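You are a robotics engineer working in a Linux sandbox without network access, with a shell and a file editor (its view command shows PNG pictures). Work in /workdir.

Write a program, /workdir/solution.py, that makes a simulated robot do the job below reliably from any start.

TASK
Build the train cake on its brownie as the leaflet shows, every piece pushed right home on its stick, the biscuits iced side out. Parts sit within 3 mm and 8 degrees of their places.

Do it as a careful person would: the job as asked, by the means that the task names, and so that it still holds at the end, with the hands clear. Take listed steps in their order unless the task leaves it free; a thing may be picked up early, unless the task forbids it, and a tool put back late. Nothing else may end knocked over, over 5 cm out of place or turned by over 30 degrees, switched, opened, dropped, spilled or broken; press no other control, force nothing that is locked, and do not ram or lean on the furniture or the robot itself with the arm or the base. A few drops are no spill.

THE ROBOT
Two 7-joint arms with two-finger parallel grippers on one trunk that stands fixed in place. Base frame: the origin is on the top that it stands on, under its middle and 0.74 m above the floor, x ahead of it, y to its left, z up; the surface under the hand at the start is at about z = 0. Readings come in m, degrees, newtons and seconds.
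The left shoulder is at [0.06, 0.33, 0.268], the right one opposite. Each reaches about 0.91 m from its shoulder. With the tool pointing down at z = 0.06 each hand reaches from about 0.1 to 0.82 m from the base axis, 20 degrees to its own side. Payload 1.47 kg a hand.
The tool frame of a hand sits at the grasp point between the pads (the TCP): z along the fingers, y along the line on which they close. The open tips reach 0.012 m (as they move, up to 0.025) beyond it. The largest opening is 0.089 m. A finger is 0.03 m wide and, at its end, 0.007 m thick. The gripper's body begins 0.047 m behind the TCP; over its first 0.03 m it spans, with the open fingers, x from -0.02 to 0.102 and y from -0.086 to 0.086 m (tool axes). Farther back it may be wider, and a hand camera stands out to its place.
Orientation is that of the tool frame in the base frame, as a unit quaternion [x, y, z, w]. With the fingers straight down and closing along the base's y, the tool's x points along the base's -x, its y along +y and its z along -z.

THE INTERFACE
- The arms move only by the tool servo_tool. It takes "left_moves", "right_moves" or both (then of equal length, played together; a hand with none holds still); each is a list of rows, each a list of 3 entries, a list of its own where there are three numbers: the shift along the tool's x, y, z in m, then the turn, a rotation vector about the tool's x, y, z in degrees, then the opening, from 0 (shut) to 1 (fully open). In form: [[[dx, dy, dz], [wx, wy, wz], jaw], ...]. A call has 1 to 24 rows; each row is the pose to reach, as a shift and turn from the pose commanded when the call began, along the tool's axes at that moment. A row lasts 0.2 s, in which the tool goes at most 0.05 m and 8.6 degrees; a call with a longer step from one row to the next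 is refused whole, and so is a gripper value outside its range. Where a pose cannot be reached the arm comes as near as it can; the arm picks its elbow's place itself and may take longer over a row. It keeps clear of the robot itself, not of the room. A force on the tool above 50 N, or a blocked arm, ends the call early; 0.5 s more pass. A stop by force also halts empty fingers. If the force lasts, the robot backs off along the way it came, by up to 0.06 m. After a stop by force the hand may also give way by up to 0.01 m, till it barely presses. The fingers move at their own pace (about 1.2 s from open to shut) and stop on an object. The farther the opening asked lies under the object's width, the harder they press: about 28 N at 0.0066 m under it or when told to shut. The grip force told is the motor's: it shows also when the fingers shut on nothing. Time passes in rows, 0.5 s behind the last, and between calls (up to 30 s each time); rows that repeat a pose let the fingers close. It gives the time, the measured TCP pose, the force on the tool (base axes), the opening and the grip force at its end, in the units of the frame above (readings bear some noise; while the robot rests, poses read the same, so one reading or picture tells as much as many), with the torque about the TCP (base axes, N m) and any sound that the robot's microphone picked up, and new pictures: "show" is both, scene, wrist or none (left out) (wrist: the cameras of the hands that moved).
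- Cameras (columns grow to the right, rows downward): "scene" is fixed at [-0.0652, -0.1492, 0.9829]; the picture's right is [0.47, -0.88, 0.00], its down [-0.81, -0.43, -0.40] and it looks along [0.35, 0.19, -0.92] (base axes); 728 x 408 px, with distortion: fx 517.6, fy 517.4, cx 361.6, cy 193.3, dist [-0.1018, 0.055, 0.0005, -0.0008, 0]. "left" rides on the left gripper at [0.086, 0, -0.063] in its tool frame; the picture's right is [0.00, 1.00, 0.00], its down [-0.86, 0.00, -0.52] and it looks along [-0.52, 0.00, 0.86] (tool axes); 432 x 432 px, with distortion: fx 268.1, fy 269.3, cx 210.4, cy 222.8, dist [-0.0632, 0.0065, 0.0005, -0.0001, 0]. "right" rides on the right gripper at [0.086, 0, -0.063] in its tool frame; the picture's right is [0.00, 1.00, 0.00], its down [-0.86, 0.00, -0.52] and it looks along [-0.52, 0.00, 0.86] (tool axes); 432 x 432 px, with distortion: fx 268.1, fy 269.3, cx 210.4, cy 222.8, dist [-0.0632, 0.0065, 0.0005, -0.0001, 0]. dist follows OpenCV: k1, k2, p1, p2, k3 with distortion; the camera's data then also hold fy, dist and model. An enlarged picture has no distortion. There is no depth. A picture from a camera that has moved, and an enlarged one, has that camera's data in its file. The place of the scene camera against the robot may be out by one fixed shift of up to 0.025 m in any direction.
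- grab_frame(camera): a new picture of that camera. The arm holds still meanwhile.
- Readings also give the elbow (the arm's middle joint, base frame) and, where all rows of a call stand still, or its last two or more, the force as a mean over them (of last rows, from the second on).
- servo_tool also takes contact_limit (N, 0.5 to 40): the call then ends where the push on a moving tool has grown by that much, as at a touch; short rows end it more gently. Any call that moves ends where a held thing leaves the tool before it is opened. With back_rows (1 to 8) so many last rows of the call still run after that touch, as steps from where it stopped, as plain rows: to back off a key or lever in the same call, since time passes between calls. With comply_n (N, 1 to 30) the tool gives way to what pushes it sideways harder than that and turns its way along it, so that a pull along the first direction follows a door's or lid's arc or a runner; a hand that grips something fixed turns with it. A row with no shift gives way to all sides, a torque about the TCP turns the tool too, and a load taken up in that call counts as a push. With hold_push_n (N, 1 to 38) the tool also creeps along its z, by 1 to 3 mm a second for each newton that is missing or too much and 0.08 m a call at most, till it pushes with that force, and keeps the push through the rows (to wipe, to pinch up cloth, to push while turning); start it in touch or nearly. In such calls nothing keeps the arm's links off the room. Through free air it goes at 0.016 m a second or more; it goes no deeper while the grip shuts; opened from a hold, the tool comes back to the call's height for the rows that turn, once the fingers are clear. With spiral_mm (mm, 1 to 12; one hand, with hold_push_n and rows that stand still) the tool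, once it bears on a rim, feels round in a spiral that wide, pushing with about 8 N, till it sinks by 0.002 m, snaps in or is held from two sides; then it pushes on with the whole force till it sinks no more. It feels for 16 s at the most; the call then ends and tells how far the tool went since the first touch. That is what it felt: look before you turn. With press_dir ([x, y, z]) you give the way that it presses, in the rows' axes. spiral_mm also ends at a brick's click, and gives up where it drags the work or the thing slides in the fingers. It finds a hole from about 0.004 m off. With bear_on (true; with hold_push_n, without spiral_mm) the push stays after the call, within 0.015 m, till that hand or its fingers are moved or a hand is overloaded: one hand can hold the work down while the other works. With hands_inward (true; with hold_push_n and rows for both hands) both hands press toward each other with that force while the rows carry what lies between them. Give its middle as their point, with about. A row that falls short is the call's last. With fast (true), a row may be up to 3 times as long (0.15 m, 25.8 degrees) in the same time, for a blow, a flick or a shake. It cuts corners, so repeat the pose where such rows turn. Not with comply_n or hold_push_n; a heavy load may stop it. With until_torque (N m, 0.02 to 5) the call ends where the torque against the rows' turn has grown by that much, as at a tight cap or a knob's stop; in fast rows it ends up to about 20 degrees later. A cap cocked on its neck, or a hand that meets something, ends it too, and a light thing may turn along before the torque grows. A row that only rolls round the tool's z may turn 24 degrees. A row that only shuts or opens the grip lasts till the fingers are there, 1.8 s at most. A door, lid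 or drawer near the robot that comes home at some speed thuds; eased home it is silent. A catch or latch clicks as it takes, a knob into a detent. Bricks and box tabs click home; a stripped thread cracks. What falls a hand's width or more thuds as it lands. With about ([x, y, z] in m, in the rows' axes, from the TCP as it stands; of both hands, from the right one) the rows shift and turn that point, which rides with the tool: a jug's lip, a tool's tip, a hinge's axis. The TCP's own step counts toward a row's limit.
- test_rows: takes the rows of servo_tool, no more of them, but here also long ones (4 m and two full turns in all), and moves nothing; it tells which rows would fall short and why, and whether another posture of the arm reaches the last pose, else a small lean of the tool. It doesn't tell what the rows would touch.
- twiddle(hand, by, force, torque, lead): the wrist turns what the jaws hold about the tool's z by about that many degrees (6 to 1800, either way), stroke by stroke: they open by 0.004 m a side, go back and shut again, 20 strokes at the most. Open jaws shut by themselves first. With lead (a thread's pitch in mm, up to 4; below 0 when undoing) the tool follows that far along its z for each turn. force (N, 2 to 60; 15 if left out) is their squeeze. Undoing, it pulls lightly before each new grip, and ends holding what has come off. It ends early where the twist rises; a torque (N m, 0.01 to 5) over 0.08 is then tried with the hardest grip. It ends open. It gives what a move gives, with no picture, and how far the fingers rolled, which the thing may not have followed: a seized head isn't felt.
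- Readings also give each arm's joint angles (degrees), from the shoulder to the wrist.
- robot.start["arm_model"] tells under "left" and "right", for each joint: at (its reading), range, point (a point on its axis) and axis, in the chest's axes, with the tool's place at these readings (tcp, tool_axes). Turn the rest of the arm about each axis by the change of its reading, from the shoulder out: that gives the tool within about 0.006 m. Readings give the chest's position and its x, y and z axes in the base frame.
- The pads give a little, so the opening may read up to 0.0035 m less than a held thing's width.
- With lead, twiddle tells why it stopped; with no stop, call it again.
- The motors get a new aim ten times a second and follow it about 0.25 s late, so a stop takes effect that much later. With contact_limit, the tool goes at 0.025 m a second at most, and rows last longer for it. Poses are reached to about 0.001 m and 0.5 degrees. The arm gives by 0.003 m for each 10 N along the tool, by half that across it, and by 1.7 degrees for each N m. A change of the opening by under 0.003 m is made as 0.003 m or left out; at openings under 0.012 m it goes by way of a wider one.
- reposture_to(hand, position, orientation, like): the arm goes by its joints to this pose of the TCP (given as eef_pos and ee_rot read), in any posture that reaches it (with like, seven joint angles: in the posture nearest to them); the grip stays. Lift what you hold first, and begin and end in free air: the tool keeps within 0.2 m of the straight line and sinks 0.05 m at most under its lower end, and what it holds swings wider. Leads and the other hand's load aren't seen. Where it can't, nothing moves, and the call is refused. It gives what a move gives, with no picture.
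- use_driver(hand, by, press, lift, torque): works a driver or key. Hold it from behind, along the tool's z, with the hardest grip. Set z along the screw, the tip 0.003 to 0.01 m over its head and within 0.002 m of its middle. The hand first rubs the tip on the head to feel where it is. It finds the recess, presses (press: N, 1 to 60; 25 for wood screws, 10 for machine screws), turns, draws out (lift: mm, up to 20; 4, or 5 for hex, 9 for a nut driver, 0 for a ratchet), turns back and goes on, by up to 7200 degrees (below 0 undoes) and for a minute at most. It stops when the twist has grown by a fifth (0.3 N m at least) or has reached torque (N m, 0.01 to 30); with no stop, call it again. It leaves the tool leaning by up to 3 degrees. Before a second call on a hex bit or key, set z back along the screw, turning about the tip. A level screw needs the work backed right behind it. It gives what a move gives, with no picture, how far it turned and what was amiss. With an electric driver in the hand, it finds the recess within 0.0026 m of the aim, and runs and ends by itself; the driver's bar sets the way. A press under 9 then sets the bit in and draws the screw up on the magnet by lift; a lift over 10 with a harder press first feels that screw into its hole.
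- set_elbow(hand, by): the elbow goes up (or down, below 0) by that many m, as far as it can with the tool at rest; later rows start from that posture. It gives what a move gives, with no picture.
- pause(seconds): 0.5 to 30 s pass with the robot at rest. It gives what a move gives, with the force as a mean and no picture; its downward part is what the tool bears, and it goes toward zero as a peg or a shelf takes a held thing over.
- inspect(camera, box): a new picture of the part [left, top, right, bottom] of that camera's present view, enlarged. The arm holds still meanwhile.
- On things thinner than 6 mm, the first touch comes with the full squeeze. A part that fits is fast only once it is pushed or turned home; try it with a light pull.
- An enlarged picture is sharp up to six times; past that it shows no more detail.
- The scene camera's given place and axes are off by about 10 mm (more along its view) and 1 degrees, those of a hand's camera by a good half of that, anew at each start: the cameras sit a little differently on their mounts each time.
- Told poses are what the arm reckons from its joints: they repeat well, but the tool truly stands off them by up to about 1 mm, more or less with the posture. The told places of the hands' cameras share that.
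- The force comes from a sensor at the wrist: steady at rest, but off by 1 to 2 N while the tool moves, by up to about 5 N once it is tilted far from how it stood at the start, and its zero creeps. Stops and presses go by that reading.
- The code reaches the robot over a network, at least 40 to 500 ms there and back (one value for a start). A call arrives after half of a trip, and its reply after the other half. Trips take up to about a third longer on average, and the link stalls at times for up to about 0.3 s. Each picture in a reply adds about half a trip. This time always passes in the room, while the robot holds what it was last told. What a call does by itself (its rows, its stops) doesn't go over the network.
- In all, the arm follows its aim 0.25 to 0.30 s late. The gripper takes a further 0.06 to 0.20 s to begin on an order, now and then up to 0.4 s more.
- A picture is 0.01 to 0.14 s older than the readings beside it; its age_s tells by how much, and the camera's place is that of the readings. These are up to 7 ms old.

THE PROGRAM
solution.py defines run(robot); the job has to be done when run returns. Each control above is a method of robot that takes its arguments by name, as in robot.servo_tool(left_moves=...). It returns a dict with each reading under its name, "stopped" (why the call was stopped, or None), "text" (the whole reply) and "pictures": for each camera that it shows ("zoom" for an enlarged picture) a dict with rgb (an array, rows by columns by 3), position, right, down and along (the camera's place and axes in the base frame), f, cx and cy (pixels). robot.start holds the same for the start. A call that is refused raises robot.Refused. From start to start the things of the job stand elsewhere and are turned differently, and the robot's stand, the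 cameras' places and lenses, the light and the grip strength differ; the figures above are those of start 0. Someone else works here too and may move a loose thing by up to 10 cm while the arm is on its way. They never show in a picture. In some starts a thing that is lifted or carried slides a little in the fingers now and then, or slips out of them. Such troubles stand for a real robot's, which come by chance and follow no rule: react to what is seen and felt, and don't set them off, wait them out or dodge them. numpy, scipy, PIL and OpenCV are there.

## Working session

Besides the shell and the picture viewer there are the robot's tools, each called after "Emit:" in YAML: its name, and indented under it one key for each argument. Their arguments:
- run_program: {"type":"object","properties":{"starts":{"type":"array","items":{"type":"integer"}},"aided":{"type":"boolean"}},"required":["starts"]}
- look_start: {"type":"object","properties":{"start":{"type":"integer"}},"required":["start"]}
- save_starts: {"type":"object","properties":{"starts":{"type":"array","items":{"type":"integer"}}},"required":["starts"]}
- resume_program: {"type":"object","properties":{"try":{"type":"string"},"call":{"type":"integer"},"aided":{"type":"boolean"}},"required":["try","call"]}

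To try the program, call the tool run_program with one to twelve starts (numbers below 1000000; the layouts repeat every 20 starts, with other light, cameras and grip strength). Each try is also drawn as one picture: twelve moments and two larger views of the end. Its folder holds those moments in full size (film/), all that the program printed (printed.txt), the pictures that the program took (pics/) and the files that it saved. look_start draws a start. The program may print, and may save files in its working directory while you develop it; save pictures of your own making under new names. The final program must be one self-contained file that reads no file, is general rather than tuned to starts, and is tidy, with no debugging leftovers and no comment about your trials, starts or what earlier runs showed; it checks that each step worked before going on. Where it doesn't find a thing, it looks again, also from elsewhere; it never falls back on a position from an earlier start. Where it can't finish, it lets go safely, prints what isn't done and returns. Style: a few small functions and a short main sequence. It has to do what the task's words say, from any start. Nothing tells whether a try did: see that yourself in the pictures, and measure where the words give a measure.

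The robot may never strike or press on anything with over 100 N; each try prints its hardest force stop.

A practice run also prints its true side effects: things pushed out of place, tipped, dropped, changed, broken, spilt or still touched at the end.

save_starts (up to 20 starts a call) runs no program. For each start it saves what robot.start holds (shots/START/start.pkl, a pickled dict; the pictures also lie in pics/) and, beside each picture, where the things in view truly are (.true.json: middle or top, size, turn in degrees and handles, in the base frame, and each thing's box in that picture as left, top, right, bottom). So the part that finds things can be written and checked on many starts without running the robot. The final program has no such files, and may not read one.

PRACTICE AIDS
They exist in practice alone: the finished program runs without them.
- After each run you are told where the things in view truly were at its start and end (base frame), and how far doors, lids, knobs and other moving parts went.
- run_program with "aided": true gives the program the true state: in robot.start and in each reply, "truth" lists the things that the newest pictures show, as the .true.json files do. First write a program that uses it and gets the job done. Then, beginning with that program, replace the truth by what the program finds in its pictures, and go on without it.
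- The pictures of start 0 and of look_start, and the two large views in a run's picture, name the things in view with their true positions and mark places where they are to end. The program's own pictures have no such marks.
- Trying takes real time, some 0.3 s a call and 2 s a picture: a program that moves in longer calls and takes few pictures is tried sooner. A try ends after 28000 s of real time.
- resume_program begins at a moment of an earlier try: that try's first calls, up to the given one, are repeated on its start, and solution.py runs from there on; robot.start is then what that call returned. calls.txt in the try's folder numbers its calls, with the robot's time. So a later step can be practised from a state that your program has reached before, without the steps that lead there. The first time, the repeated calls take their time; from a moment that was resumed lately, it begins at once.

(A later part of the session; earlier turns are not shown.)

```bash
cd /workdir && cat src/c_vision.py src/d_arm.py
```

```text
# ---------------------------------------------------------------- seeing

# Hue, its half width, and the ranges of saturation and value.
PAINTS = {'white': (0, 190, -1, 0.1, 0.28, 9), 'dark': (0, 190, -1, 9, -1, 0.33), 'hole': (0, 190, -1, 9, -1, 0.33),
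          'brown': (355, 33, 0.045, 9, -1, 0.68), 'blue': (215, 14, 0.14, 9, 0.1, 9), 'tan': (33, 7.5, 0.11, 9, 0.07, 9),
          'green': (128, 28, 0.14, 9, 0.08, 9), 'yellow': (54, 16, 0.12, 9, 0.2, 9), 'red': (0, 11, 0.17, 9, 0.15, 9),
          'pink': (338, 22, 0.06, 0.38, 0.42, 9), 'orange': (22, 6.5, 0.16, 9, 0.35, 9),
          'glass': (205, 25, 0.04, 0.45, 0.25, 9)}


def hues(tones):
    return cv2.cvtColor(np.maximum((tones / 16) ** 2 - 6, 0.5) / 255, cv2.COLOR_RGB2HSV)


def has_paint(hsv, paint):
    """How well colours agree with a paint, from 0 to 1."""
    hue, width, s0, s1, v0, v1 = PAINTS[paint]
    h, s, v = np.moveaxis(hsv, -1, 0)
    margins = [(width - abs((h - hue + 180) % 360 - 180)) / (2 + width / 4),
               (s - s0) * 16, (s1 - s) * 12, (v - v0) * 10, (v1 - v) * 10]
    return np.prod([np.clip(margin + 0.5, 0, 1) for margin in margins], axis=0)


def white_balance(picture):
    """Channel gains that make the commonest colour, that of the table and the boards, grey."""
    rgb = cv2.blur(picture['rgb'][:280], (5, 5)).reshape(-1, 3).astype(float) + 1
    shares = (rgb / rgb.mean(1, keepdims=True))[(rgb.mean(1) > 70) & (rgb.max(1) < 245)]
    return 1 / np.median(shares, axis=0)


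def camera_pose(picture):
    axes = np.array([picture['right'], picture['down'], picture['along']]).T
    return pose(picture['position'], Rotation.from_matrix(axes).as_matrix())


def sample(image, uv):
    rows = uv.reshape(len(uv), -1, 2).astype(np.float32)
    found = cv2.remap(image, rows, None, cv2.INTER_LINEAR, borderMode=cv2.BORDER_REPLICATE)
    return found.reshape(uv.shape[:-1] + image.shape[2:])


class View:
    """A picture of a hand camera, freed of distortion and colour cast, with the hand that stands in it."""

    def __init__(self, picture, eye, balance, hand):
        rgb, self.f, self.middle = picture['rgb'], picture['f'], np.array([picture['cx'], picture['cy']]) - 0.5
        if 'dist' in picture:
            K = np.array([[self.f, 0, self.middle[0]], [0, self.f, self.middle[1]], [0, 0, 1]])
            told = K + np.diag([0, picture['fy'] - self.f, 0])
            rgb = cv2.undistort(rgb, told, np.array(picture['dist']), None, K)
        self.tone = cv2.GaussianBlur(np.sqrt(rgb * balance + 6, dtype=np.float32) * 16, (0, 0), 0.7)
        self.told, self.hand, self.masks = camera_pose(picture), hand, {}
        self.T = self.told @ eye

    @property
    def eye(self):
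        return self.T[:3, 3]

    def project(self, points):
        seen = apply(inv(self.T), points)
        return self.middle + self.f * seen[..., :2] / np.maximum(seen[..., 2:], MM)

    def painted(self, paint, uv):
        """How well the picture agrees with a paint at these pixels, from 0 to 1."""
        if paint not in self.masks:
            self.masks[paint] = (255 * has_paint(hues(self.tone), paint)).astype(np.uint8)
        return sample(self.masks[paint], uv) / 255

    def frames(self, uv):
        return ((uv > 4) & (uv < np.array(self.tone.shape[1::-1]) - 5)).all(-1)

    def shows(self, points, others):
        """Which points lie in the picture, hidden neither by the hand nor by the other things."""
        shown = self.frames(self.project(points))
        for thing in [*self.hand, *others]:
            rays, toward = points - self.eye, thing.centre - self.eye
            near = shown & (toward @ toward - (unit(rays) @ toward) ** 2 < thing.shape.radius ** 2)
            if near.any():
                shown[near] = thing.cast(self.eye, rays[near])[0] > 0.995
        return shown


def visible_edges(thing, view, others):
    """The thing's edge points that a view shows, their directions, and the paints on either side."""
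    points, tangents = thing.shape.outline(apply(inv(thing.T), view.eye))
    points, tangents = apply(thing.T, points), tangents @ thing.T[:3, :3].T
    sideways = np.cross(unit(points - view.eye), tangents)
    keep = view.shows(points, others) & (np.linalg.norm(sideways, axis=1) > 0.3)
    points, tangents, sideways = points[keep], tangents[keep], unit(sideways[keep]) * 0.4 * MM
    (near, left), (far, right) = [thing.cast(view.eye, unit(points + s - view.eye)) for s in (-sideways, sideways)]
    keep = np.maximum(near, far) > np.linalg.norm(points - view.eye, axis=1) - 1.2 * MM
    keep &= (left != right) | (not thing.shape.smooth)
    return points[keep], tangents[keep], left[keep], right[keep]


def match_edges(view, points, tangents, left, right, reach):
    """Looks across each edge point for the step between its paints. Gives directions, offsets (px) and weights."""
    uv = view.project(points)
    along = unit(view.project(points + 1e-4 * tangents) - uv)
    normal = along[:, ::-1] * [-1, 1]
    span = max(2, reach * view.f / np.median(np.linalg.norm(points - view.eye, axis=1)))
    steps = np.arange(-int(2 * span) - 6, int(2 * span) + 7) / 2
    lines = uv[:, None] + steps[:, None] * normal[:, None]
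    tones = sum(sample(view.tone, lines + k * along[:, None]) for k in (-1.5, 0, 1.5)) / 3
    hsv, agree = hues(tones), np.zeros((len(uv), len(steps) - 8))
    for paint in {*left, *right} - {''}:
        i = (left == paint) | (right == paint)
        mask, on_left, on_right = has_paint(hsv[i], paint), (left[i] == paint)[:, None], (right[i] == paint)[:, None]
        before, after = mask[:, :-8], mask[:, 8:]
        agree[i] += np.where(on_left & on_right, 0.3 * before * after, np.where(on_left, 1, -1) * (before - after))
    agree = np.clip(agree, -0.12, 1) + 0.15
    slope = np.linalg.norm(tones[:, 4:-2] - tones[:, 2:-4], axis=2)
    a, b, c, steps = slope[:, :-2], slope[:, 1:-1], slope[:, 2:], steps[4:-4]
    merit = np.minimum(b, 25) * agree * ((b >= a) & (b > c)) * np.exp(-0.6 * (steps / span) ** 2)
    best = np.arange(len(uv)), merit.argmax(1)
    offset = steps[best[1]] + 0.25 * (a - c)[best] / np.minimum((a - 2 * b + c)[best], -1e-6)
    weight = np.clip((b[best] - 2) / 8, 0, 1) * (merit[best] > 0) * agree[best]
    return normal, np.where(weight > 0, offset, 0), weight


def edge_misses(thing, view, others, reach):
    """For each edge point: how it moves with the thing and with the camera, its miss (m), weight and agreement."""
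    points, *edges = visible_edges(thing, view, others)
    if len(points) < 5:
        return np.zeros((0, 15))
    normal, offset, weight = match_edges(view, points, *edges, reach)
    seen = apply(inv(view.T), points)
    miss = offset * seen[:, 2] / view.f
    push = np.c_[normal, -(normal * seen[:, :2]).sum(1) / seen[:, 2]]
    outward = push @ view.T[:3, :3].T
    agrees = (weight > 0.1) & ((abs(miss) < 0.6 * MM) | (abs(offset) < 0.7))
    return np.c_[outward, np.cross(points - thing.T[:3, 3], outward), -push, -np.cross(seen, push), miss, weight, agrees]


def fit(thing, views, others, doubt, reaches, axes=np.eye(3), calibrate=False):
    """Moves a thing till its edges lie on those in the views. Gives it and the share of edges that agree.

    doubt holds how far it may be off, in mm along and degrees about the axes; reaches, how far (mm) each round
    looks. With calibrate, the camera's place on its hand is fitted too, and the views are moved with it.
    """
    both, prior, T = np.kron(np.eye(2), axes), np.diag([1e3 if calibrate else 1e16] * 12), thing.T
    prior[:6, :6] = both @ np.diag((doubt * np.repeat([MM, np.pi / 180], 3)) ** -2.0) @ both.T
    for reach in np.array(reaches) * MM:
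        table = np.vstack([np.zeros((0, 15))] + [edge_misses(thing.at(T), view, others, reach) for view in views])
        J, (miss, weight, agrees), x = table[:, :12], table[:, 12:].T, np.zeros(12)
        pull = prior @ np.r_[(thing.T - T)[:3, 3], rotvec(thing.T[:3, :3] @ inv(T[:3, :3])), np.zeros(6)]
        for width in np.array([1.5, 0.8, 0.5, 0.4, 0.4]) * reach:
            trust = weight / (1 + ((miss - J @ x) / width) ** 2) ** 2 / max(0.5 * MM, reach / 3) ** 2
            x = np.linalg.solve(prior + J.T @ (J * trust[:, None]), pull + J.T @ (trust * miss))
        T = pose(T[:3, 3] + x[:3], Rotation.from_rotvec(x[3:6]).as_matrix() @ T[:3, :3])
        for view in views * calibrate:
            view.T = view.T @ pose(x[6:9], Rotation.from_rotvec(x[9:]).as_matrix())
    return thing.at(T), agrees.sum() / max(len(agrees), min(len(thing.points) / 4, 100))


def fan(view, thing, n):
    """A square of n by n rays from the camera that covers a thing."""
    grid, (u, v) = np.linspace(-1.15, 1.15, n) * thing.shape.radius, across(unit(thing.centre - view.eye))
    return (thing.centre - view.eye + grid[:, None, None] * u + grid[:, None] * v).reshape(-1, 3)


def right_way_round(thing, views, others):
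    """How much better the colours suit a thing than the same thing flipped, where the two differ; from -1 to 1."""
    rival, votes = thing.at(thing.T @ thing.kind.flips[-1]), [0] * 8
    for view in views:
        rays = fan(view, thing, 120)
        (depth, paints), (_, rivals) = thing.cast(view.eye, rays), rival.cast(view.eye, rays)
        differ = np.flatnonzero((paints != rivals) & (paints != '') & (rivals != ''))
        points = view.eye + rays[differ] * depth[differ, None]
        shown = view.shows(points, others)
        for pair in set(zip(paints[differ][shown], rivals[differ][shown])):
            uv = view.project(points[shown & (paints[differ] == pair[0]) & (rivals[differ] == pair[1])])
            votes.extend(view.painted(pair[0], uv) - view.painted(pair[1], uv))
    return np.mean(votes)


def likeness(thing, views, others, shifts=np.zeros((1, 3))):
    """How well the views' colours agree with the thing, from -1 to 1, for each shift of it."""
    n = 26 if len(shifts) > 1 else 64
    sums = np.zeros((4, len(shifts)))
    for view in views:
        rays = fan(view, thing, n)
        depth, paints = thing.cast(view.eye, rays)
        on = paints != ''
        near = cv2.dilate(on.reshape(n, n).astype(np.uint8), np.ones((n // 7 | 1,) * 2)).ravel() > 0
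        points = view.eye + rays * np.where(on, depth, 1)[:, None]
        shown = near & view.shows(points, others)
        moved = view.project(thing.centre + shifts) - view.project(thing.centre)
        for paint in set(paints[shown]) - {'hole'}:
            uv = view.project(points[shown & (paints == paint)]) + moved[:, None]
            weight = view.frames(uv) * (np.mean(paints[on] == paint) ** -0.35 if paint else 1) / n ** 2
            row = 0 if paint else 2
            sums[row] += (weight * view.painted(paint or thing.kind.paint, uv)).sum(1)
            sums[row + 1] += weight.sum(1)
    return sums[0] / (sums[1] + 0.06) - 0.7 * sums[2] / (sums[3] + 0.01)


def refine(guess, views, others):
    """Fits a resting thing from a rough guess, both ways round. Gives the better and its merit, from 0 to 1."""
    reaches = np.clip(0.45 * min(guess.shape.high - guess.shape.low) / MM, 4, 12) * np.array([1, 1, 0.7, 0.5, 0.3])
    reaches = np.r_[reaches, 1.2, 0.7]
    finds = [fit(guess.at(guess.T @ flip), views, others, (8, 8, 3, 4, 4, 15), reaches) for flip in guess.kind.flips]
    finds = [(thing, np.sqrt(quality * max(0, likeness(thing, views, others)[0]))) for thing, quality in finds]
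    finds.sort(key=lambda find: -find[1])
    if len(views) < 5 and finds[0][1] > .3: note('      flips', *[f[1] for f in finds], right_way_round(finds[0][0], views, others))
    close = len(finds) > 1 and finds[1][1] > 0.8 * finds[0][1]
    return finds[1 if close and right_way_round(finds[0][0], views, others) < 0 else 0]


def seeds(kind, rest, views, others, middle, span):
    """The places, within span of the middle, where the views agree best on the kind's paint."""
    centre = apply(rest, kind.heart)
    step = kind.shape.radius / 6
    x, y = np.meshgrid(*[np.arange(m - s, m + s, step) for m, s in zip(middle, span)])
    points = np.c_[x.ravel(), y.ravel(), np.full(x.size, centre[2])]
    painted, seen = np.zeros((2, x.size))
    for view in views:
        uv = view.project(points.reshape(x.shape + (3,)))
        shown = view.shows(points, [])
        painted, seen = painted + shown * view.painted(kind.paint, uv).ravel(), seen + shown
    share = painted / (seen + 0.7)
    for thing in others:
        share[share > 0.1] *= thing.distance(points[share > 0.1]) > 3 * MM
    share = cv2.GaussianBlur(share.reshape(x.shape), (0, 0), 2.2)
    peaks = np.flatnonzero((share == cv2.dilate(share, np.ones((7, 7)))) & (share > 0.08))
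    return points[peaks[np.argsort(-share.flat[peaks])[:8]]]


def facing(views, point, count):
    """The views that show a point best."""
    framing = [view for view in views if view.shows(point[None], [])[0]]
    return sorted(framing, key=lambda view: np.linalg.norm(view.eye - point))[:count]


def likeliest(guess, views, yaws, step):
    """The turn and shift of a guess that suits the views' colours best, and its likeness."""
    shifts, tries = np.array(list(itertools.product(range(-4, 5), range(-4, 5), [0]))) * step, []
    for yaw in yaws:
        turned = guess.at(pose(guess.heart) @ turn(EZ, yaw) @ pose(-guess.heart) @ guess.T)
        likes = likeness(turned, views, [], shifts)
        tries.append((turned.at(pose(shifts[likes.argmax()]) @ turned.T), likes.max()))
    return max(tries, key=lambda guess: guess[1])


def search(kind, views, others, middle=(0.38, 0), span=(0.28, 0.58), enough=0.53):
    """Looks for a kind of thing in its ways of resting, till a find has enough merit. Gives the best and its merit."""
    best = None, 0
    for rest in kind.rests:
        guesses, yaws = [], range(0, 360, 360 if kind.round and abs(rest[2, 2]) > 0.99 else 20)
        for seed in seeds(kind, rest, views, others, middle, span):
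            guess, near = Thing(kind.shape, pose(seed - apply(rest, kind.heart)) @ rest, kind), facing(views, seed, 5)
            guess, _ = likeliest(guess, near, yaws, kind.shape.radius / 7)
            guesses.append(likeliest(guess, near, (-10, -5, 0, 5, 10), kind.shape.radius / 25))
        guesses = [guess for guess, like in sorted(guesses, key=lambda guess: -guess[1])
                   if like > 0.2 and not guess.overlaps(others)]
        for guess in guesses[:4]:
            thing, merit = refine(guess, facing(views, guess.centre, 8), others)
            if merit > best[1] and not thing.overlaps(others):
                best = thing, merit
        if best[1] > enough:
            break
    return best


def search_brownie(views, others):
    """Looks for the brownie by the outline of its blue track. Gives the best find and its merit."""
    corner, step, finds = np.array([0.05, -0.5, 0.012]), 2 * MM, [(None, 0)]
    points = corner + step * np.stack(np.meshgrid(range(300), range(500), [0]), -1)[:, :, 0]
    for view in views:
        uv = view.project(points)
        blue = (view.painted('blue', uv) * view.frames(uv) > 0.5).astype(np.uint8)
        blue = cv2.morphologyEx(blue, cv2.MORPH_CLOSE, np.ones((9, 9)))
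        for contour in cv2.findContours(blue, cv2.RETR_EXTERNAL, cv2.CHAIN_APPROX_SIMPLE)[0]:
            middle, sides, angle = cv2.minAreaRect(contour)
            if abs(np.sort(sides) * step - (0.149, 0.238)).max() < 0.03:
                T = pose(np.r_[corner[:2] + np.array(middle) * step, 0]) @ turn(EZ, angle + 90 * np.argmax(sides))
                finds.append(refine(Thing(CHASSIS.shape, T, CHASSIS), views, others))
    return max(finds, key=lambda find: find[1])


def find_board(wheel, views, others):
    """The board in whose holder a large wheel stands."""
    x, y, _ = -wheel.T[:3, 2]
    T = pose(wheel.T[:3, 3] * [1, 1, 0]) @ turn(EZ, np.degrees(np.arctan2(y, x))) @ shift(80, 0, 0)
    views = facing(views, T[:3, 3], 8)
    finds = [fit(Thing(board_shape(side), T), views, others, (5, 5, 1, 0.3, 0.3, 4), (8, 6, 4, 3, 2, 1)) for side in (1, -1)]
    return max(finds, key=lambda find: find[1])


# ---------------------------------------------------------------- the arms

class Trouble(Exception):
    """A step did not go as planned."""


class Moved(Trouble):
    """A thing is no longer where it was seen."""


def hand_pose(position, azimuth, tilt=0):
    """Fingers down, the camera on the side of the azimuth, the hand leaning toward it by tilt."""
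    return pose(position) @ turn(EZ, azimuth) @ turn(EY, tilt) @ turn(EX, 180)


def between(A, B, step):
    """Poses on the straight way from A to B, close enough together to be rows."""
    distance, degrees = apart(A, B)
    n = int(max(distance / step, degrees / 8)) + 1
    spin = rotvec(A[:3, :3].T @ B[:3, :3])
    return [pose(A[:3, 3] + (B - A)[:3, 3] * t, A[:3, :3] @ Rotation.from_rotvec(spin * t).as_matrix())
            for t in np.arange(1, n + 1) / n]


class Arm:
    """One arm with its camera. It may carry a load: a thing, held at a pose in the tool's frame."""

    def __init__(self, robot, side):
        self.robot, self.side, self.read = robot, side, robot.start
        self.column = np.array(robot.start['arm_model'][side]['point'][0]) * [1, 1, 0]
        self.sign = np.sign(self.column[1])
        self.aim, self.jaw = self.T, float(self.get('opening'))
        self.lens = robot.start['pictures'][side]
        self.mount = inv(self.T) @ camera_pose(self.lens)
        self.eye, self.balance = np.eye(4), None
        self.load, self.held, self.width, self.refused = None, None, None, []
        self.parking = hand_pose(self.column + [0.15, self.sign * 0.32, 0.3], self.sign * 60)

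    def call(self, control, **arguments):
        try:
            return getattr(self.robot, control)(**arguments)
        except self.robot.Refused as refusal:
            raise Trouble(str(refusal))

    def get(self, name):
        return np.array(self.read[f'{self.side}_{name}'])

    @property
    def T(self):
        return pose(self.get('eef_pos'), Rotation.from_quat(self.get('ee_rot')).as_matrix())

    @property
    def gripping(self):
        return self.get('grasp_force') > 0.6

    def bulk(self):
        """Points on the hand and its load in the tool's frame, with their margins."""
        points, margins = hand_points(self.jaw)
        if self.load is None:
            return points, margins
        extra = self.load.at(self.held).points[::4]
        return np.r_[points, extra], np.r_[margins, np.full(len(extra), MM)]

    def strain(self, poses):
        """A rough measure of how awkward each tool pose is for this arm; infinite where it is of no use."""
        x, z, position = poses[..., :3, 0], poses[..., :3, 2], poses[..., :3, 3]
        lean = np.degrees(np.arccos(np.clip(-z[..., 2], -1, 1)))
        out = (position - 0.247 * z - self.column)[..., :2]
        side = (x + x[..., 2:] * (z - EZ) / (1.001 - z[..., 2:]))[..., :2]
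        roll = np.degrees(np.arccos(np.clip((unit(side) * unit(out)).sum(-1), -1, 1)))
        out = np.linalg.norm(out, axis=-1)
        strain = (lean / 25) ** 2 + (roll / 125) ** 6 + (np.maximum(0.21 - out, 0) / 0.025) ** 2 + (out / 0.6) ** 4
        crossing = np.linalg.norm((position - self.column * [1, -1, 1])[..., :2], axis=-1) < 0.18
        useless = (lean > 72) | (roll > 165) | (out < 0.17) | (out > 0.72) | crossing
        for T in self.refused:
            useless |= (np.linalg.norm(position - T[:3, 3], axis=-1) < 0.025) & (x @ T[:3, 0] + z @ T[:3, 2] > 1.985)
        return np.where(useless, np.inf, strain)

    def bearing(self, position):
        x, y, _ = position - self.column
        return turn(EZ, np.degrees(np.arctan2(y, x)))

    def wrist(self, T):
        """The tool's lean and roll as seen from the arm's column; the last joint ends at a half turn of roll."""
        axes = (self.bearing(T[:3, 3]).T @ T)[:3, :3]
        lean = unit(np.cross(-EZ, axes[:, 2])) * np.arccos(np.clip(-axes[2, 2], -1, 1))
        x, y, _ = Rotation.from_rotvec(-lean).apply(axes[:, 0])
        return np.append(lean, np.degrees(np.arctan2(y, x)))

    def route(self, A, B, height):
        """Up from A, across at that height, keeping off the arm's own column, and down to B."""
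        ends = np.array([np.r_[T[:2, 3] - self.column[:2], max(T[2, 3], height), self.wrist(T)] for T in (A, B)])
        nearest = min(0.3, *np.hypot(ends[:, 0], ends[:, 1]))
        way = []
        for q in np.linspace(*ends, 7):
            q[:2] *= max(1, nearest / np.hypot(*q[:2]))
            lean = pose(0, Rotation.from_rotvec(q[3:6]).as_matrix())
            way.append(pose(self.column + q[:3]) @ self.bearing(self.column + q[:3]) @ lean @ hand_pose(0, q[6]))
        return way + [B]

    def rows(self, way):
        rows, last = [], np.zeros(3)
        for S in inv(self.aim) @ np.array(way):
            spin = np.degrees(rotvec(S[:3, :3]))
            last = min(spin, spin - 360 * unit(spin), key=lambda same: np.linalg.norm(same - last))
            rows.append([S[:3, 3].tolist(), last.tolist(), min(self.jaw / FULL_OPENING, 1)])
        return {f'{self.side}_moves': rows}

    def reaches(self, way):
        return 'fall short' not in self.call('test_rows', **self.rows(way))['text']

    def send(self, poses, **options):
        self.read = self.call('servo_tool', **self.rows(poses), **options)
        distance, degrees = apart(self.T, poses[-1])
        stopped = self.read['stopped'] or ('the arm fell short' if distance > 0.008 or degrees > 4 else None)
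        self.aim = self.T if stopped else poses[-1]
        if self.load:
            self.load.T = self.T @ self.held
        return stopped

    def move(self, *way, step=None, **options):
        """Goes through the poses and comes to rest. A soft load that only seems to have left is carried on."""
        step = step or (0.025 if self.load else 0.04)
        poses = [T for A, B in zip((self.aim,) + way, way) for T in between(A, B, step)] + [way[-1]] * 2
        for _ in range(len(poses) + 5):
            part, poses = poses[:24], poses[24:]
            stopped = self.send(part, **options)
            if stopped and 'left the tool' in stopped and (self.load is None or self.gripping):
                poses = part[np.argmin([np.dot(apart(self.T, T), (400, 1)) for T in part]):] + poses
            elif stopped or not poses:
                break
        if stopped:
            self.refused += [way[-1]] * ('fell short' in stopped)
            raise Trouble(stopped)

    def set_jaw(self, opening):
        self.jaw = min(opening, FULL_OPENING)
        self.send([self.aim])

    def rest(self):
        self.read = self.call('pause', seconds=0.5)

    def look(self, thing=None):
        """A view from the hand's camera; if a thing is given, enlarged round it."""
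        if thing is None:
            picture = self.call('grab_frame', camera=self.side)['pictures'][self.side]
        else:
            size, f = self.lens['rgb'].shape[0], self.lens['f']
            x, y, depth = apply(inv(self.T @ self.mount @ self.eye), thing.centre)
            half = int(np.clip(f * (thing.shape.radius + 0.015) / depth, size / 10, size / 2))
            u, v = np.clip([self.lens['cx'] + f * x / depth, self.lens['cy'] + f * y / depth], half, size - half)
            box = [int(u) - half, int(v) - half, int(u) + half, int(v) + half]
            picture = self.call('inspect', camera=self.side, box=box)['pictures']['zoom']
        if self.balance is None:
            self.balance = white_balance(picture)
        hand = [Thing(hand_shape(float(self.get('opening'))), self.T)]
        if self.load not in (None, thing):
            hand.append(self.load.at(self.load.T))
        return View(picture, self.eye, self.balance, hand)

    def viewpoint(self, target, azimuth, tilt, distance):
        """The tool pose that shows the target in the part of the picture which the fingers leave free."""
        T = hand_pose(0, azimuth, tilt)
        return pose(target - apply(T @ self.mount, unit(np.array([0, -0.23, 1])) * distance)) @ T
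```

```bash
cd /workdir && cat src/e_scene.py src/f_plan.py
```

```text
# ---------------------------------------------------------------- what stands where

SURE, CLEAR = 0.42, 0.6  # the merits from which a find is believed, and from which no better one is looked for


def clearance(poses, bulk, things, enough=0.03, fatal=0):
    """How near (m, between fatal and enough) the bulk comes to the table and the things at these tool poses."""
    poses, (points, margins) = np.array(poses), bulk
    points = (points @ poses[:, :3, :3].transpose(0, 2, 1) + poses[:, None, :3, 3]).reshape(-1, 3)
    margins = np.tile(margins, len(poses))
    least, squares = min(enough, (points[:, 2] - margins).min()), (points * points).sum(1)
    for thing in things:
        shape, centre = thing.shape, thing.centre
        near = np.flatnonzero(squares - 2 * points @ centre + centre @ centre < (shape.radius + margins + least) ** 2)
        local = apply(inv(thing.T), points[near])
        inside = (abs(local - shape.centre) - (shape.high - shape.low) / 2).max(1) < margins[near] + least
        if least > fatal and inside.any():
            least = min(least, (shape.distance(local[inside]) - margins[near[inside]]).min())
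    return least


class Scene:
    """The two arms and all things on the table. The train is the brownie, followed by the pieces on it."""

    def __init__(self, robot):
        self.arms = [Arm(robot, 'left'), Arm(robot, 'right')]
        self.fixed, self.loose, self.train = [Thing(stand_shape(), LEVEL)], [], []

    def others(self, *but):
        but += tuple(arm.load for arm in self.arms)
        return [thing for thing in self.train + self.loose + self.fixed if thing not in but]

    def holder(self, piece):
        return next((arm for arm in self.arms if arm.load is piece), None)

    def put(self, thing, T):
        """Notes a thing's place; the brownie takes its pieces along."""
        for piece in self.train[1:] if thing.kind is CHASSIS else []:
            piece.T = T @ inv(thing.T) @ piece.T
        thing.T = T

    def way(self, arm, T):
        """A way for the hand to a pose, high enough to pass over everything."""
        bulk = arm.bulk()
        for height in (0.19, 0.22, 0.25, 0.28, 0.31, 0.34, 0.37):
            way = arm.route(arm.aim, T, height)
            lowest = min(apply(pose_, bulk[0])[:, 2].min() for pose_ in way[:-1])
            if lowest > 0.168 and clearance(way[1:-2], bulk, self.fixed[1:]) > 0.02:
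                break
        return way

    def make_room(self, arm=None):
        """Parks all other arms."""
        for other in self.arms:
            if other is not arm and apart(other.aim, other.parking)[0] > 0.05:
                other.move(*self.way(other, other.parking))

    def reaches(self, arm, *poses):
        self.make_room(arm)
        if arm.reaches(self.way(arm, poses[0]) + list(poses[1:])):
            return True
        arm.refused.append(poses[-1])
        return False

    def travel(self, arm, T):
        self.make_room(arm)
        arm.move(*self.way(arm, T))

    def glance(self, arm, target, azimuth, tilt, distance):
        """A view of the target from as near to that viewpoint as the arm gets."""
        with contextlib.suppress(Trouble):
            self.travel(arm, arm.viewpoint(np.array(target), arm.sign * azimuth, tilt, distance))
        return arm.look()

    def circle(self, target, distance, count, thing=None):
        """Brings a hand to a few viewpoints round the target, well apart, and yields its arm at each."""
        arms = [arm for arm in self.arms if arm.load] or sorted(self.arms, key=lambda arm: -arm.sign * target[1])
        taken, others = [], self.others(thing) if thing else []
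        for arm in arms:
            poses = np.array([arm.viewpoint(target, azimuth, tilt, distance)
                              for azimuth in range(0, 360, 20) for tilt in (18, 0)])
            for strain, T in sorted(zip(arm.strain(poses) + [0, 3] * 18, poses), key=lambda option: option[0]):
                eye = (T @ arm.mount)[:3, 3]
                ray = (target - eye)[None]
                if (len(taken) < count and strain < np.inf and all(unit(ray) @ other < 0.72 for other in taken)
                        and all(other.cast(eye, ray)[0] > 0.93 for other in others)
                        and clearance([T, lifted(T, 0.05)], arm.bulk(), self.others()) > 0.02 and self.reaches(arm, T)):
                    taken.append(unit(ray)[0])
                    self.travel(arm, T)
                    yield arm
            if len(taken) > 1:
                break

    def sweep(self):
        """Views of the whole table."""
        return [arm.look() for y in (0.42, 0.15, -0.15, -0.42) for x in (0.24, 0.45)
                for arm in self.circle(np.array([x, y, 0.02]), 0.37, 2)]

    def calibrate(self, arm):
        """Finds the brownie, and from several views of it how the camera truly sits on the hand."""
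        for y in (0, 0.08, -0.08, 0.18, -0.18, 0):
            views = [self.glance(arm, [0.29, y, 0], 0, 5, 0.4)]
            brownie, merit = search_brownie(views, [])
            if merit < SURE:
                continue
            target = brownie.centre * [1, 1, 0.4]
            views += [self.glance(arm, target, *angles, 0.32) for angles in ((-100, 5), (-45, -35), (10, 20), (75, 5))]
            brownie, _ = fit(brownie, views, [], (20, 20, 2, 0.5, 0.5, 10), (10, 8, 6, 4, 3), calibrate=True)
            brownie = brownie.at(upright(refine(brownie, views, [])[0].T))
            brownie, quality = fit(brownie, views, [], (20, 20, 2, 0.5, 0.5, 10), (3, 2, 1.5, 1, 0.7), calibrate=True)
            note('calibrated', arm.side, quality, brownie, (inv(views[0].told) @ views[0].T)[:3, 3] * 1e3)
            if quality > 0.5:
                arm.eye, self.train = inv(views[0].told) @ views[0].T, [brownie]
                return views
        raise Trouble('the brownie is not to be seen')

    def survey(self, kinds):
        """Finds the brownie, the leaflet, the boards and all pieces."""
        views = []
        for arm in self.arms:
            views += self.calibrate(arm)
            views += [self.glance(arm, [x, arm.sign * y, 0], azimuth, 14, 0.37) for x, y, azimuth in
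                      ((0.27, 0.19, 0), (0.38, 0.29, -90), (0.33, 0.36, -15), (0.38, 0.27, 80))]
        leaflet, merit = search(LEAFLET, views, self.others())
        if merit < 0.33:
            views += [self.glance(self.arms[1], [0.48, y, 0.05], -20, -45, 0.4) for y in (0, -0.2)]
            leaflet, merit = search(LEAFLET, views, self.others())
        if merit > 0.33:
            sheet = Thing(leaflet_shape(), leaflet.T)
            self.fixed.append(fit(sheet, views, self.others(), (10, 10, 2, 1, 1, 5), (12, 8, 5, 3, 2, 1))[0])
        note('leaflet', merit, leaflet)
        swept = False
        for kind in sorted(kinds, key=lambda kind: -kind.shape.radius * (1 + (kind is LARGE))):
            piece, merit = search(kind, views, self.others())
            if merit < SURE and not swept:
                views, swept = views + self.sweep(), True
                piece, merit = search(kind, views, self.others())
            note('found', kind.name, merit, piece)
            if piece is None:
                raise Trouble(f'no {kind.name} is to be seen')
            if kind is LARGE:
                board, quality = find_board(piece, views, self.others() + [piece])
                self.fixed += [board] * int(quality > 0.25)
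                note('board', quality, board)
            self.loose.append(piece)

    def recheck(self, thing, views):
        """Corrects a thing's place from the views; tells whether it is there."""
        others = self.others(thing)
        found, merit = refine(thing, views, others)
        if merit < CLEAR and thing.kind is not CHASSIS:
            found, merit = max((found, merit), search(thing.kind, views, others, thing.heart[:2], (0.04, 0.04), CLEAR),
                               key=lambda find: find[1])
        note('  recheck', thing.kind.name, merit, found, thing)
        if merit > SURE and not found.overlaps([other for other in self.loose if other is not thing]) and (
                thing.kind is not BOILER or right_way_round(found, views, others) > 0.15):
            self.put(thing, found.T)
            return True
        return False

    def locate(self, thing):
        """Looks at a thing from nearby. If it is gone, looks round its last place, then over the whole table.

        Returns wide views of its surroundings.
        """
        phantoms, brownie = [], thing.kind is CHASSIS
        for attempt in range(4):
            pairs = [(arm.look(), arm.look(thing)) for arm in self.circle(thing.centre, 0.33 if brownie else 0.25, 2 + attempt // 2, thing)]
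            if self.recheck(thing, [close for _, close in pairs]):
                return [wide for wide, _ in pairs]
            phantoms += [thing.at(thing.T)] * (attempt > 0)
            others, middle = self.others(thing, *self.train * brownie) + phantoms, thing.centre
            views = self.sweep() if attempt == 1 else [arm.look() for arm in self.circle(middle, 0.38, 3)]
            found, merit = (search_brownie(views, others) if brownie else search(thing.kind, views, others)
                            if attempt == 1 else search(thing.kind, views, others, middle[:2], (0.18, 0.18)))
            note('  search', thing.kind.name, merit, found)
            if merit > 0.3:
                self.put(thing, found.T)
        raise Trouble(f'the {thing.kind.name} is not to be seen')

    def confirm(self, thing, view):
        """A thing's place, slightly corrected from one view. Raises Moved if it should show there and doesn't."""
        others = self.others(thing)
        shown = view.shows(thing.points, others)
        if shown.mean() < 0.4 and shown.sum() < 300:
            return thing.T
        found, quality = fit(thing, [view], others, (1.5, 1.5, 1, 1.5, 1.5, 2), (4, 3, 2, 1.2, 0.7))
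        note('  confirm', thing.kind.name, quality, found, thing)
        if quality < 0.3 or apart(found.T, thing.T)[0] > 5 * MM:
            dump(view, [found], others)
            raise Moved(f'the {thing.kind.name} has been moved')
        return found.T

    def locate_with_neighbours(self, piece):
        """Locates a piece, and any thing that should show near it but has been moved."""
        views = self.locate(piece)
        for thing in self.train[:1] + self.loose:
            view = max(views, key=lambda view: view.shows(thing.points[::7], self.others(thing)).mean())
            try:
                if np.linalg.norm(thing.centre - piece.centre) < thing.shape.radius + 0.2:
                    self.confirm(thing, view)
            except Moved:
                self.locate(thing)


# ---------------------------------------------------------------- choosing how to hold a piece

Plan = collections.namedtuple('Plan', 'arm grasp places')


class Stop:
    """Where a piece is taken or left: poses that are equally good, and the straight way out along an axis.

    The fingers open there by gap (mm), and may reach under the piece by so many mm. A piece that is in the hand
    already has its grasp, and is allowed some slack.
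    """

    def __init__(self, scene, piece, places, gap, under, axis=EZ, travel=0):
        holder = scene.holder(piece)
        self.arms, self.slack = ([holder], 2 * MM) if holder else (scene.arms, 0)
        self.grasps = [Grasp(inv(holder.held), holder.width, 0)] if holder else piece.kind.grasps
        self.piece, self.places, self.obstacles = piece, np.array(places), scene.others(piece)
        self.gap, self.axis, self.travel = gap * MM, axis, travel * MM
        self.poses = self.places @ np.array([grasp.T for grasp in self.grasps])[:, None]
        self.crowds = np.full(self.poses.shape[:2], -1.0)
        floors = (self.places[:, 2, :3] @ piece.at(LEVEL).points.T).min(1) - under * MM + self.places[:, 2, 3]
        tips = np.array([[[x, y * grasp.width / MM, finger_reach(grasp.width / MM)] for x in (-15, 15) for y in (-0.5, 0.5)]
                         for grasp in self.grasps]) * MM
        lowest = np.einsum('gpi,gti->gpt', self.poses[..., 2, :3], tips).min(2) + self.poses[..., 2, 3]
        self.crowds[lowest < floors - self.slack] = np.inf

    def path(self, T):
        """The tool's poses: clear of the stick with the piece, clear of the piece without it, and at the place."""
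        return pose(self.axis * (self.travel + 5 * MM)) @ T, T @ shift(0, 0, -45), T

    def crowding(self, g, p):
        """A cost for how near the hand comes to other things on its ways in and out; infinite if it touches."""
        out, back, T = self.path(self.poses[g, p])
        width = self.grasps[g].width
        empty, shut = hand_points(width + self.gap), hand_points(width - 2 * MM * self.piece.kind.soft)
        sliding = [T @ shift(0, 0, -mm) for mm in (9, 18, 30)]
        if not self.slack and clearance([T] + sliding, empty, [self.piece.at(self.places[p])], enough=MM) <= 0:
            return np.inf
        least = np.inf
        for bulk, poses in ((empty, [T]), (shut, [T]), (empty, sliding + [lifted(back, h) for h in (0, 0.04, 0.1)]),
                            (shut, [lifted(out, h) for h in (0, 0.012, 0.03, 0.06, 0.11)])):
            least = min(least, clearance(poses, bulk, self.obstacles, enough=8 * MM, fatal=-self.slack))
            if least < -self.slack:
                return np.inf
        return 3 * np.exp(-least / (1.5 * MM))


def choose(scene, *stops):
    """The easiest arm and grasp that serve at all stops, with the piece's place at each; None if there is none."""
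    arms, grasps_ = stops[0].arms, stops[0].grasps
    base, reached, strains = np.array([grasp.cost for grasp in grasps_]), set(), None
    for _ in range(7000):
        strains = strains or [np.array([arm.strain(stop.poses) for arm in arms]) for stop in stops]
        costs = [strain + np.maximum(stop.crowds, 0) for strain, stop in zip(strains, stops)]
        totals = base + sum(cost.min(2) for cost in costs)
        a, g = np.unravel_index(totals.argmin(), totals.shape)
        if totals[a, g] == np.inf:
            break
        picks = [(stop, cost[a, g].argmin()) for stop, cost in zip(stops, costs)]
        unseen = [(stop, p) for stop, p in picks if stop.crowds[g, p] < 0]
        untried = [(stop, p) for stop, p in picks if (a, g, stop, p) not in reached]
        if unseen:
            stop, p = unseen[-1]
            stop.crowds[g, p] = stop.crowding(g, p)
        elif untried:
            stop, p = untried[-1]
            out, back, T = stop.path(stop.poses[g, p])
            if scene.reaches(arms[a], lifted(out, 0.03), out, back, T):
                reached.add((a, g, stop, p))
            else:
                note('  refused', arms[a].side, T)
                strains = None
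        else:
            note('plan', arms[a].side, totals[a, g], 'grasp', base[g], 'strain', [s[a, g, p] for s, (_, p) in zip(strains, picks)],
                 'crowd', [stop.crowds[g, p] for stop, p in picks], 'checks', _, *[stop.poses[g, p] for stop, p in picks])
            return Plan(arms[a], grasps_[g], [stop.places[p] for stop, p in picks])
    note('no plan', len(stops), _)
    return None


def taking(scene, piece):
    return Stop(scene, piece, piece.kind.alike(piece.T), 11, 0)


def seating(scene, piece, step, short=0):
    """The piece on its stick, so many mm short of its seat."""
    seat = step.base(scene).T @ step.seat @ shift(0, 0, short)
    return Stop(scene, piece, piece.kind.alike(seat), 6, 30, seat[:3, 2], step.travel - short)


def roomy_spots(scene, piece):
    """Three level spots, on the boards or the bare table, with much room round them."""
    def room(free):
        return cv2.distanceTransform(np.pad(free, 1).astype(np.uint8), cv2.DIST_L2, 5)[1:-1, 1:-1] * step

    step, eye, spots = 5 * MM, np.array([0.35, 0, 50]), []
    floor = np.stack(np.meshgrid(np.arange(0.2, 0.56, step), np.arange(-0.52, 0.52, step), [0]), -1)[:, :, 0]
    depths = [thing.cast(eye, floor.reshape(-1, 3) - eye)[0] for thing in scene.others(piece)]
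    heights = np.maximum(1 - np.min(depths, axis=0), 0).reshape(floor.shape[:2]) * eye[2]
    floor[..., 2] = (heights > 4 * MM) * 8 * MM
    level = np.maximum(room(heights < 4 * MM), room(abs(heights - 8 * MM) < 3 * MM)) > piece.shape.radius
    merit = level * np.minimum(room(heights < 11 * MM), 0.09) - 0.06 * np.linalg.norm(floor - piece.centre, axis=2)
    for _ in range(3):
        spots.append(floor.reshape(-1, 3)[merit.argmax()])
        merit[np.linalg.norm(floor - spots[-1], axis=2) < 0.05] = -1
    return spots


def laying(scene, piece, rest):
    """The piece just above a roomy spot, to rest there in that way, turned so that a hand can come at either end."""
    rest = pose([0, 0, 6 * MM - piece.at(rest).points[:, 2].min()] - piece.at(rest).centre * [1, 1, 0]) @ rest
    places = [T for spot in roomy_spots(scene, piece) for yaw in (60, 90, 120, -60, -90, -120)
              for T in piece.kind.alike(pose(spot) @ turn(EZ, yaw) @ rest, 180)]
    return Stop(scene, piece, places, 6, 6)


def choose_laying(scene, piece, *before):
    """A plan that ends with the piece laid down, in the first of its ways of resting that the hand can bring about."""
    return next(filter(None, (choose(scene, *before, laying(scene, piece, rest)) for rest in piece.kind.rests)), None)
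```

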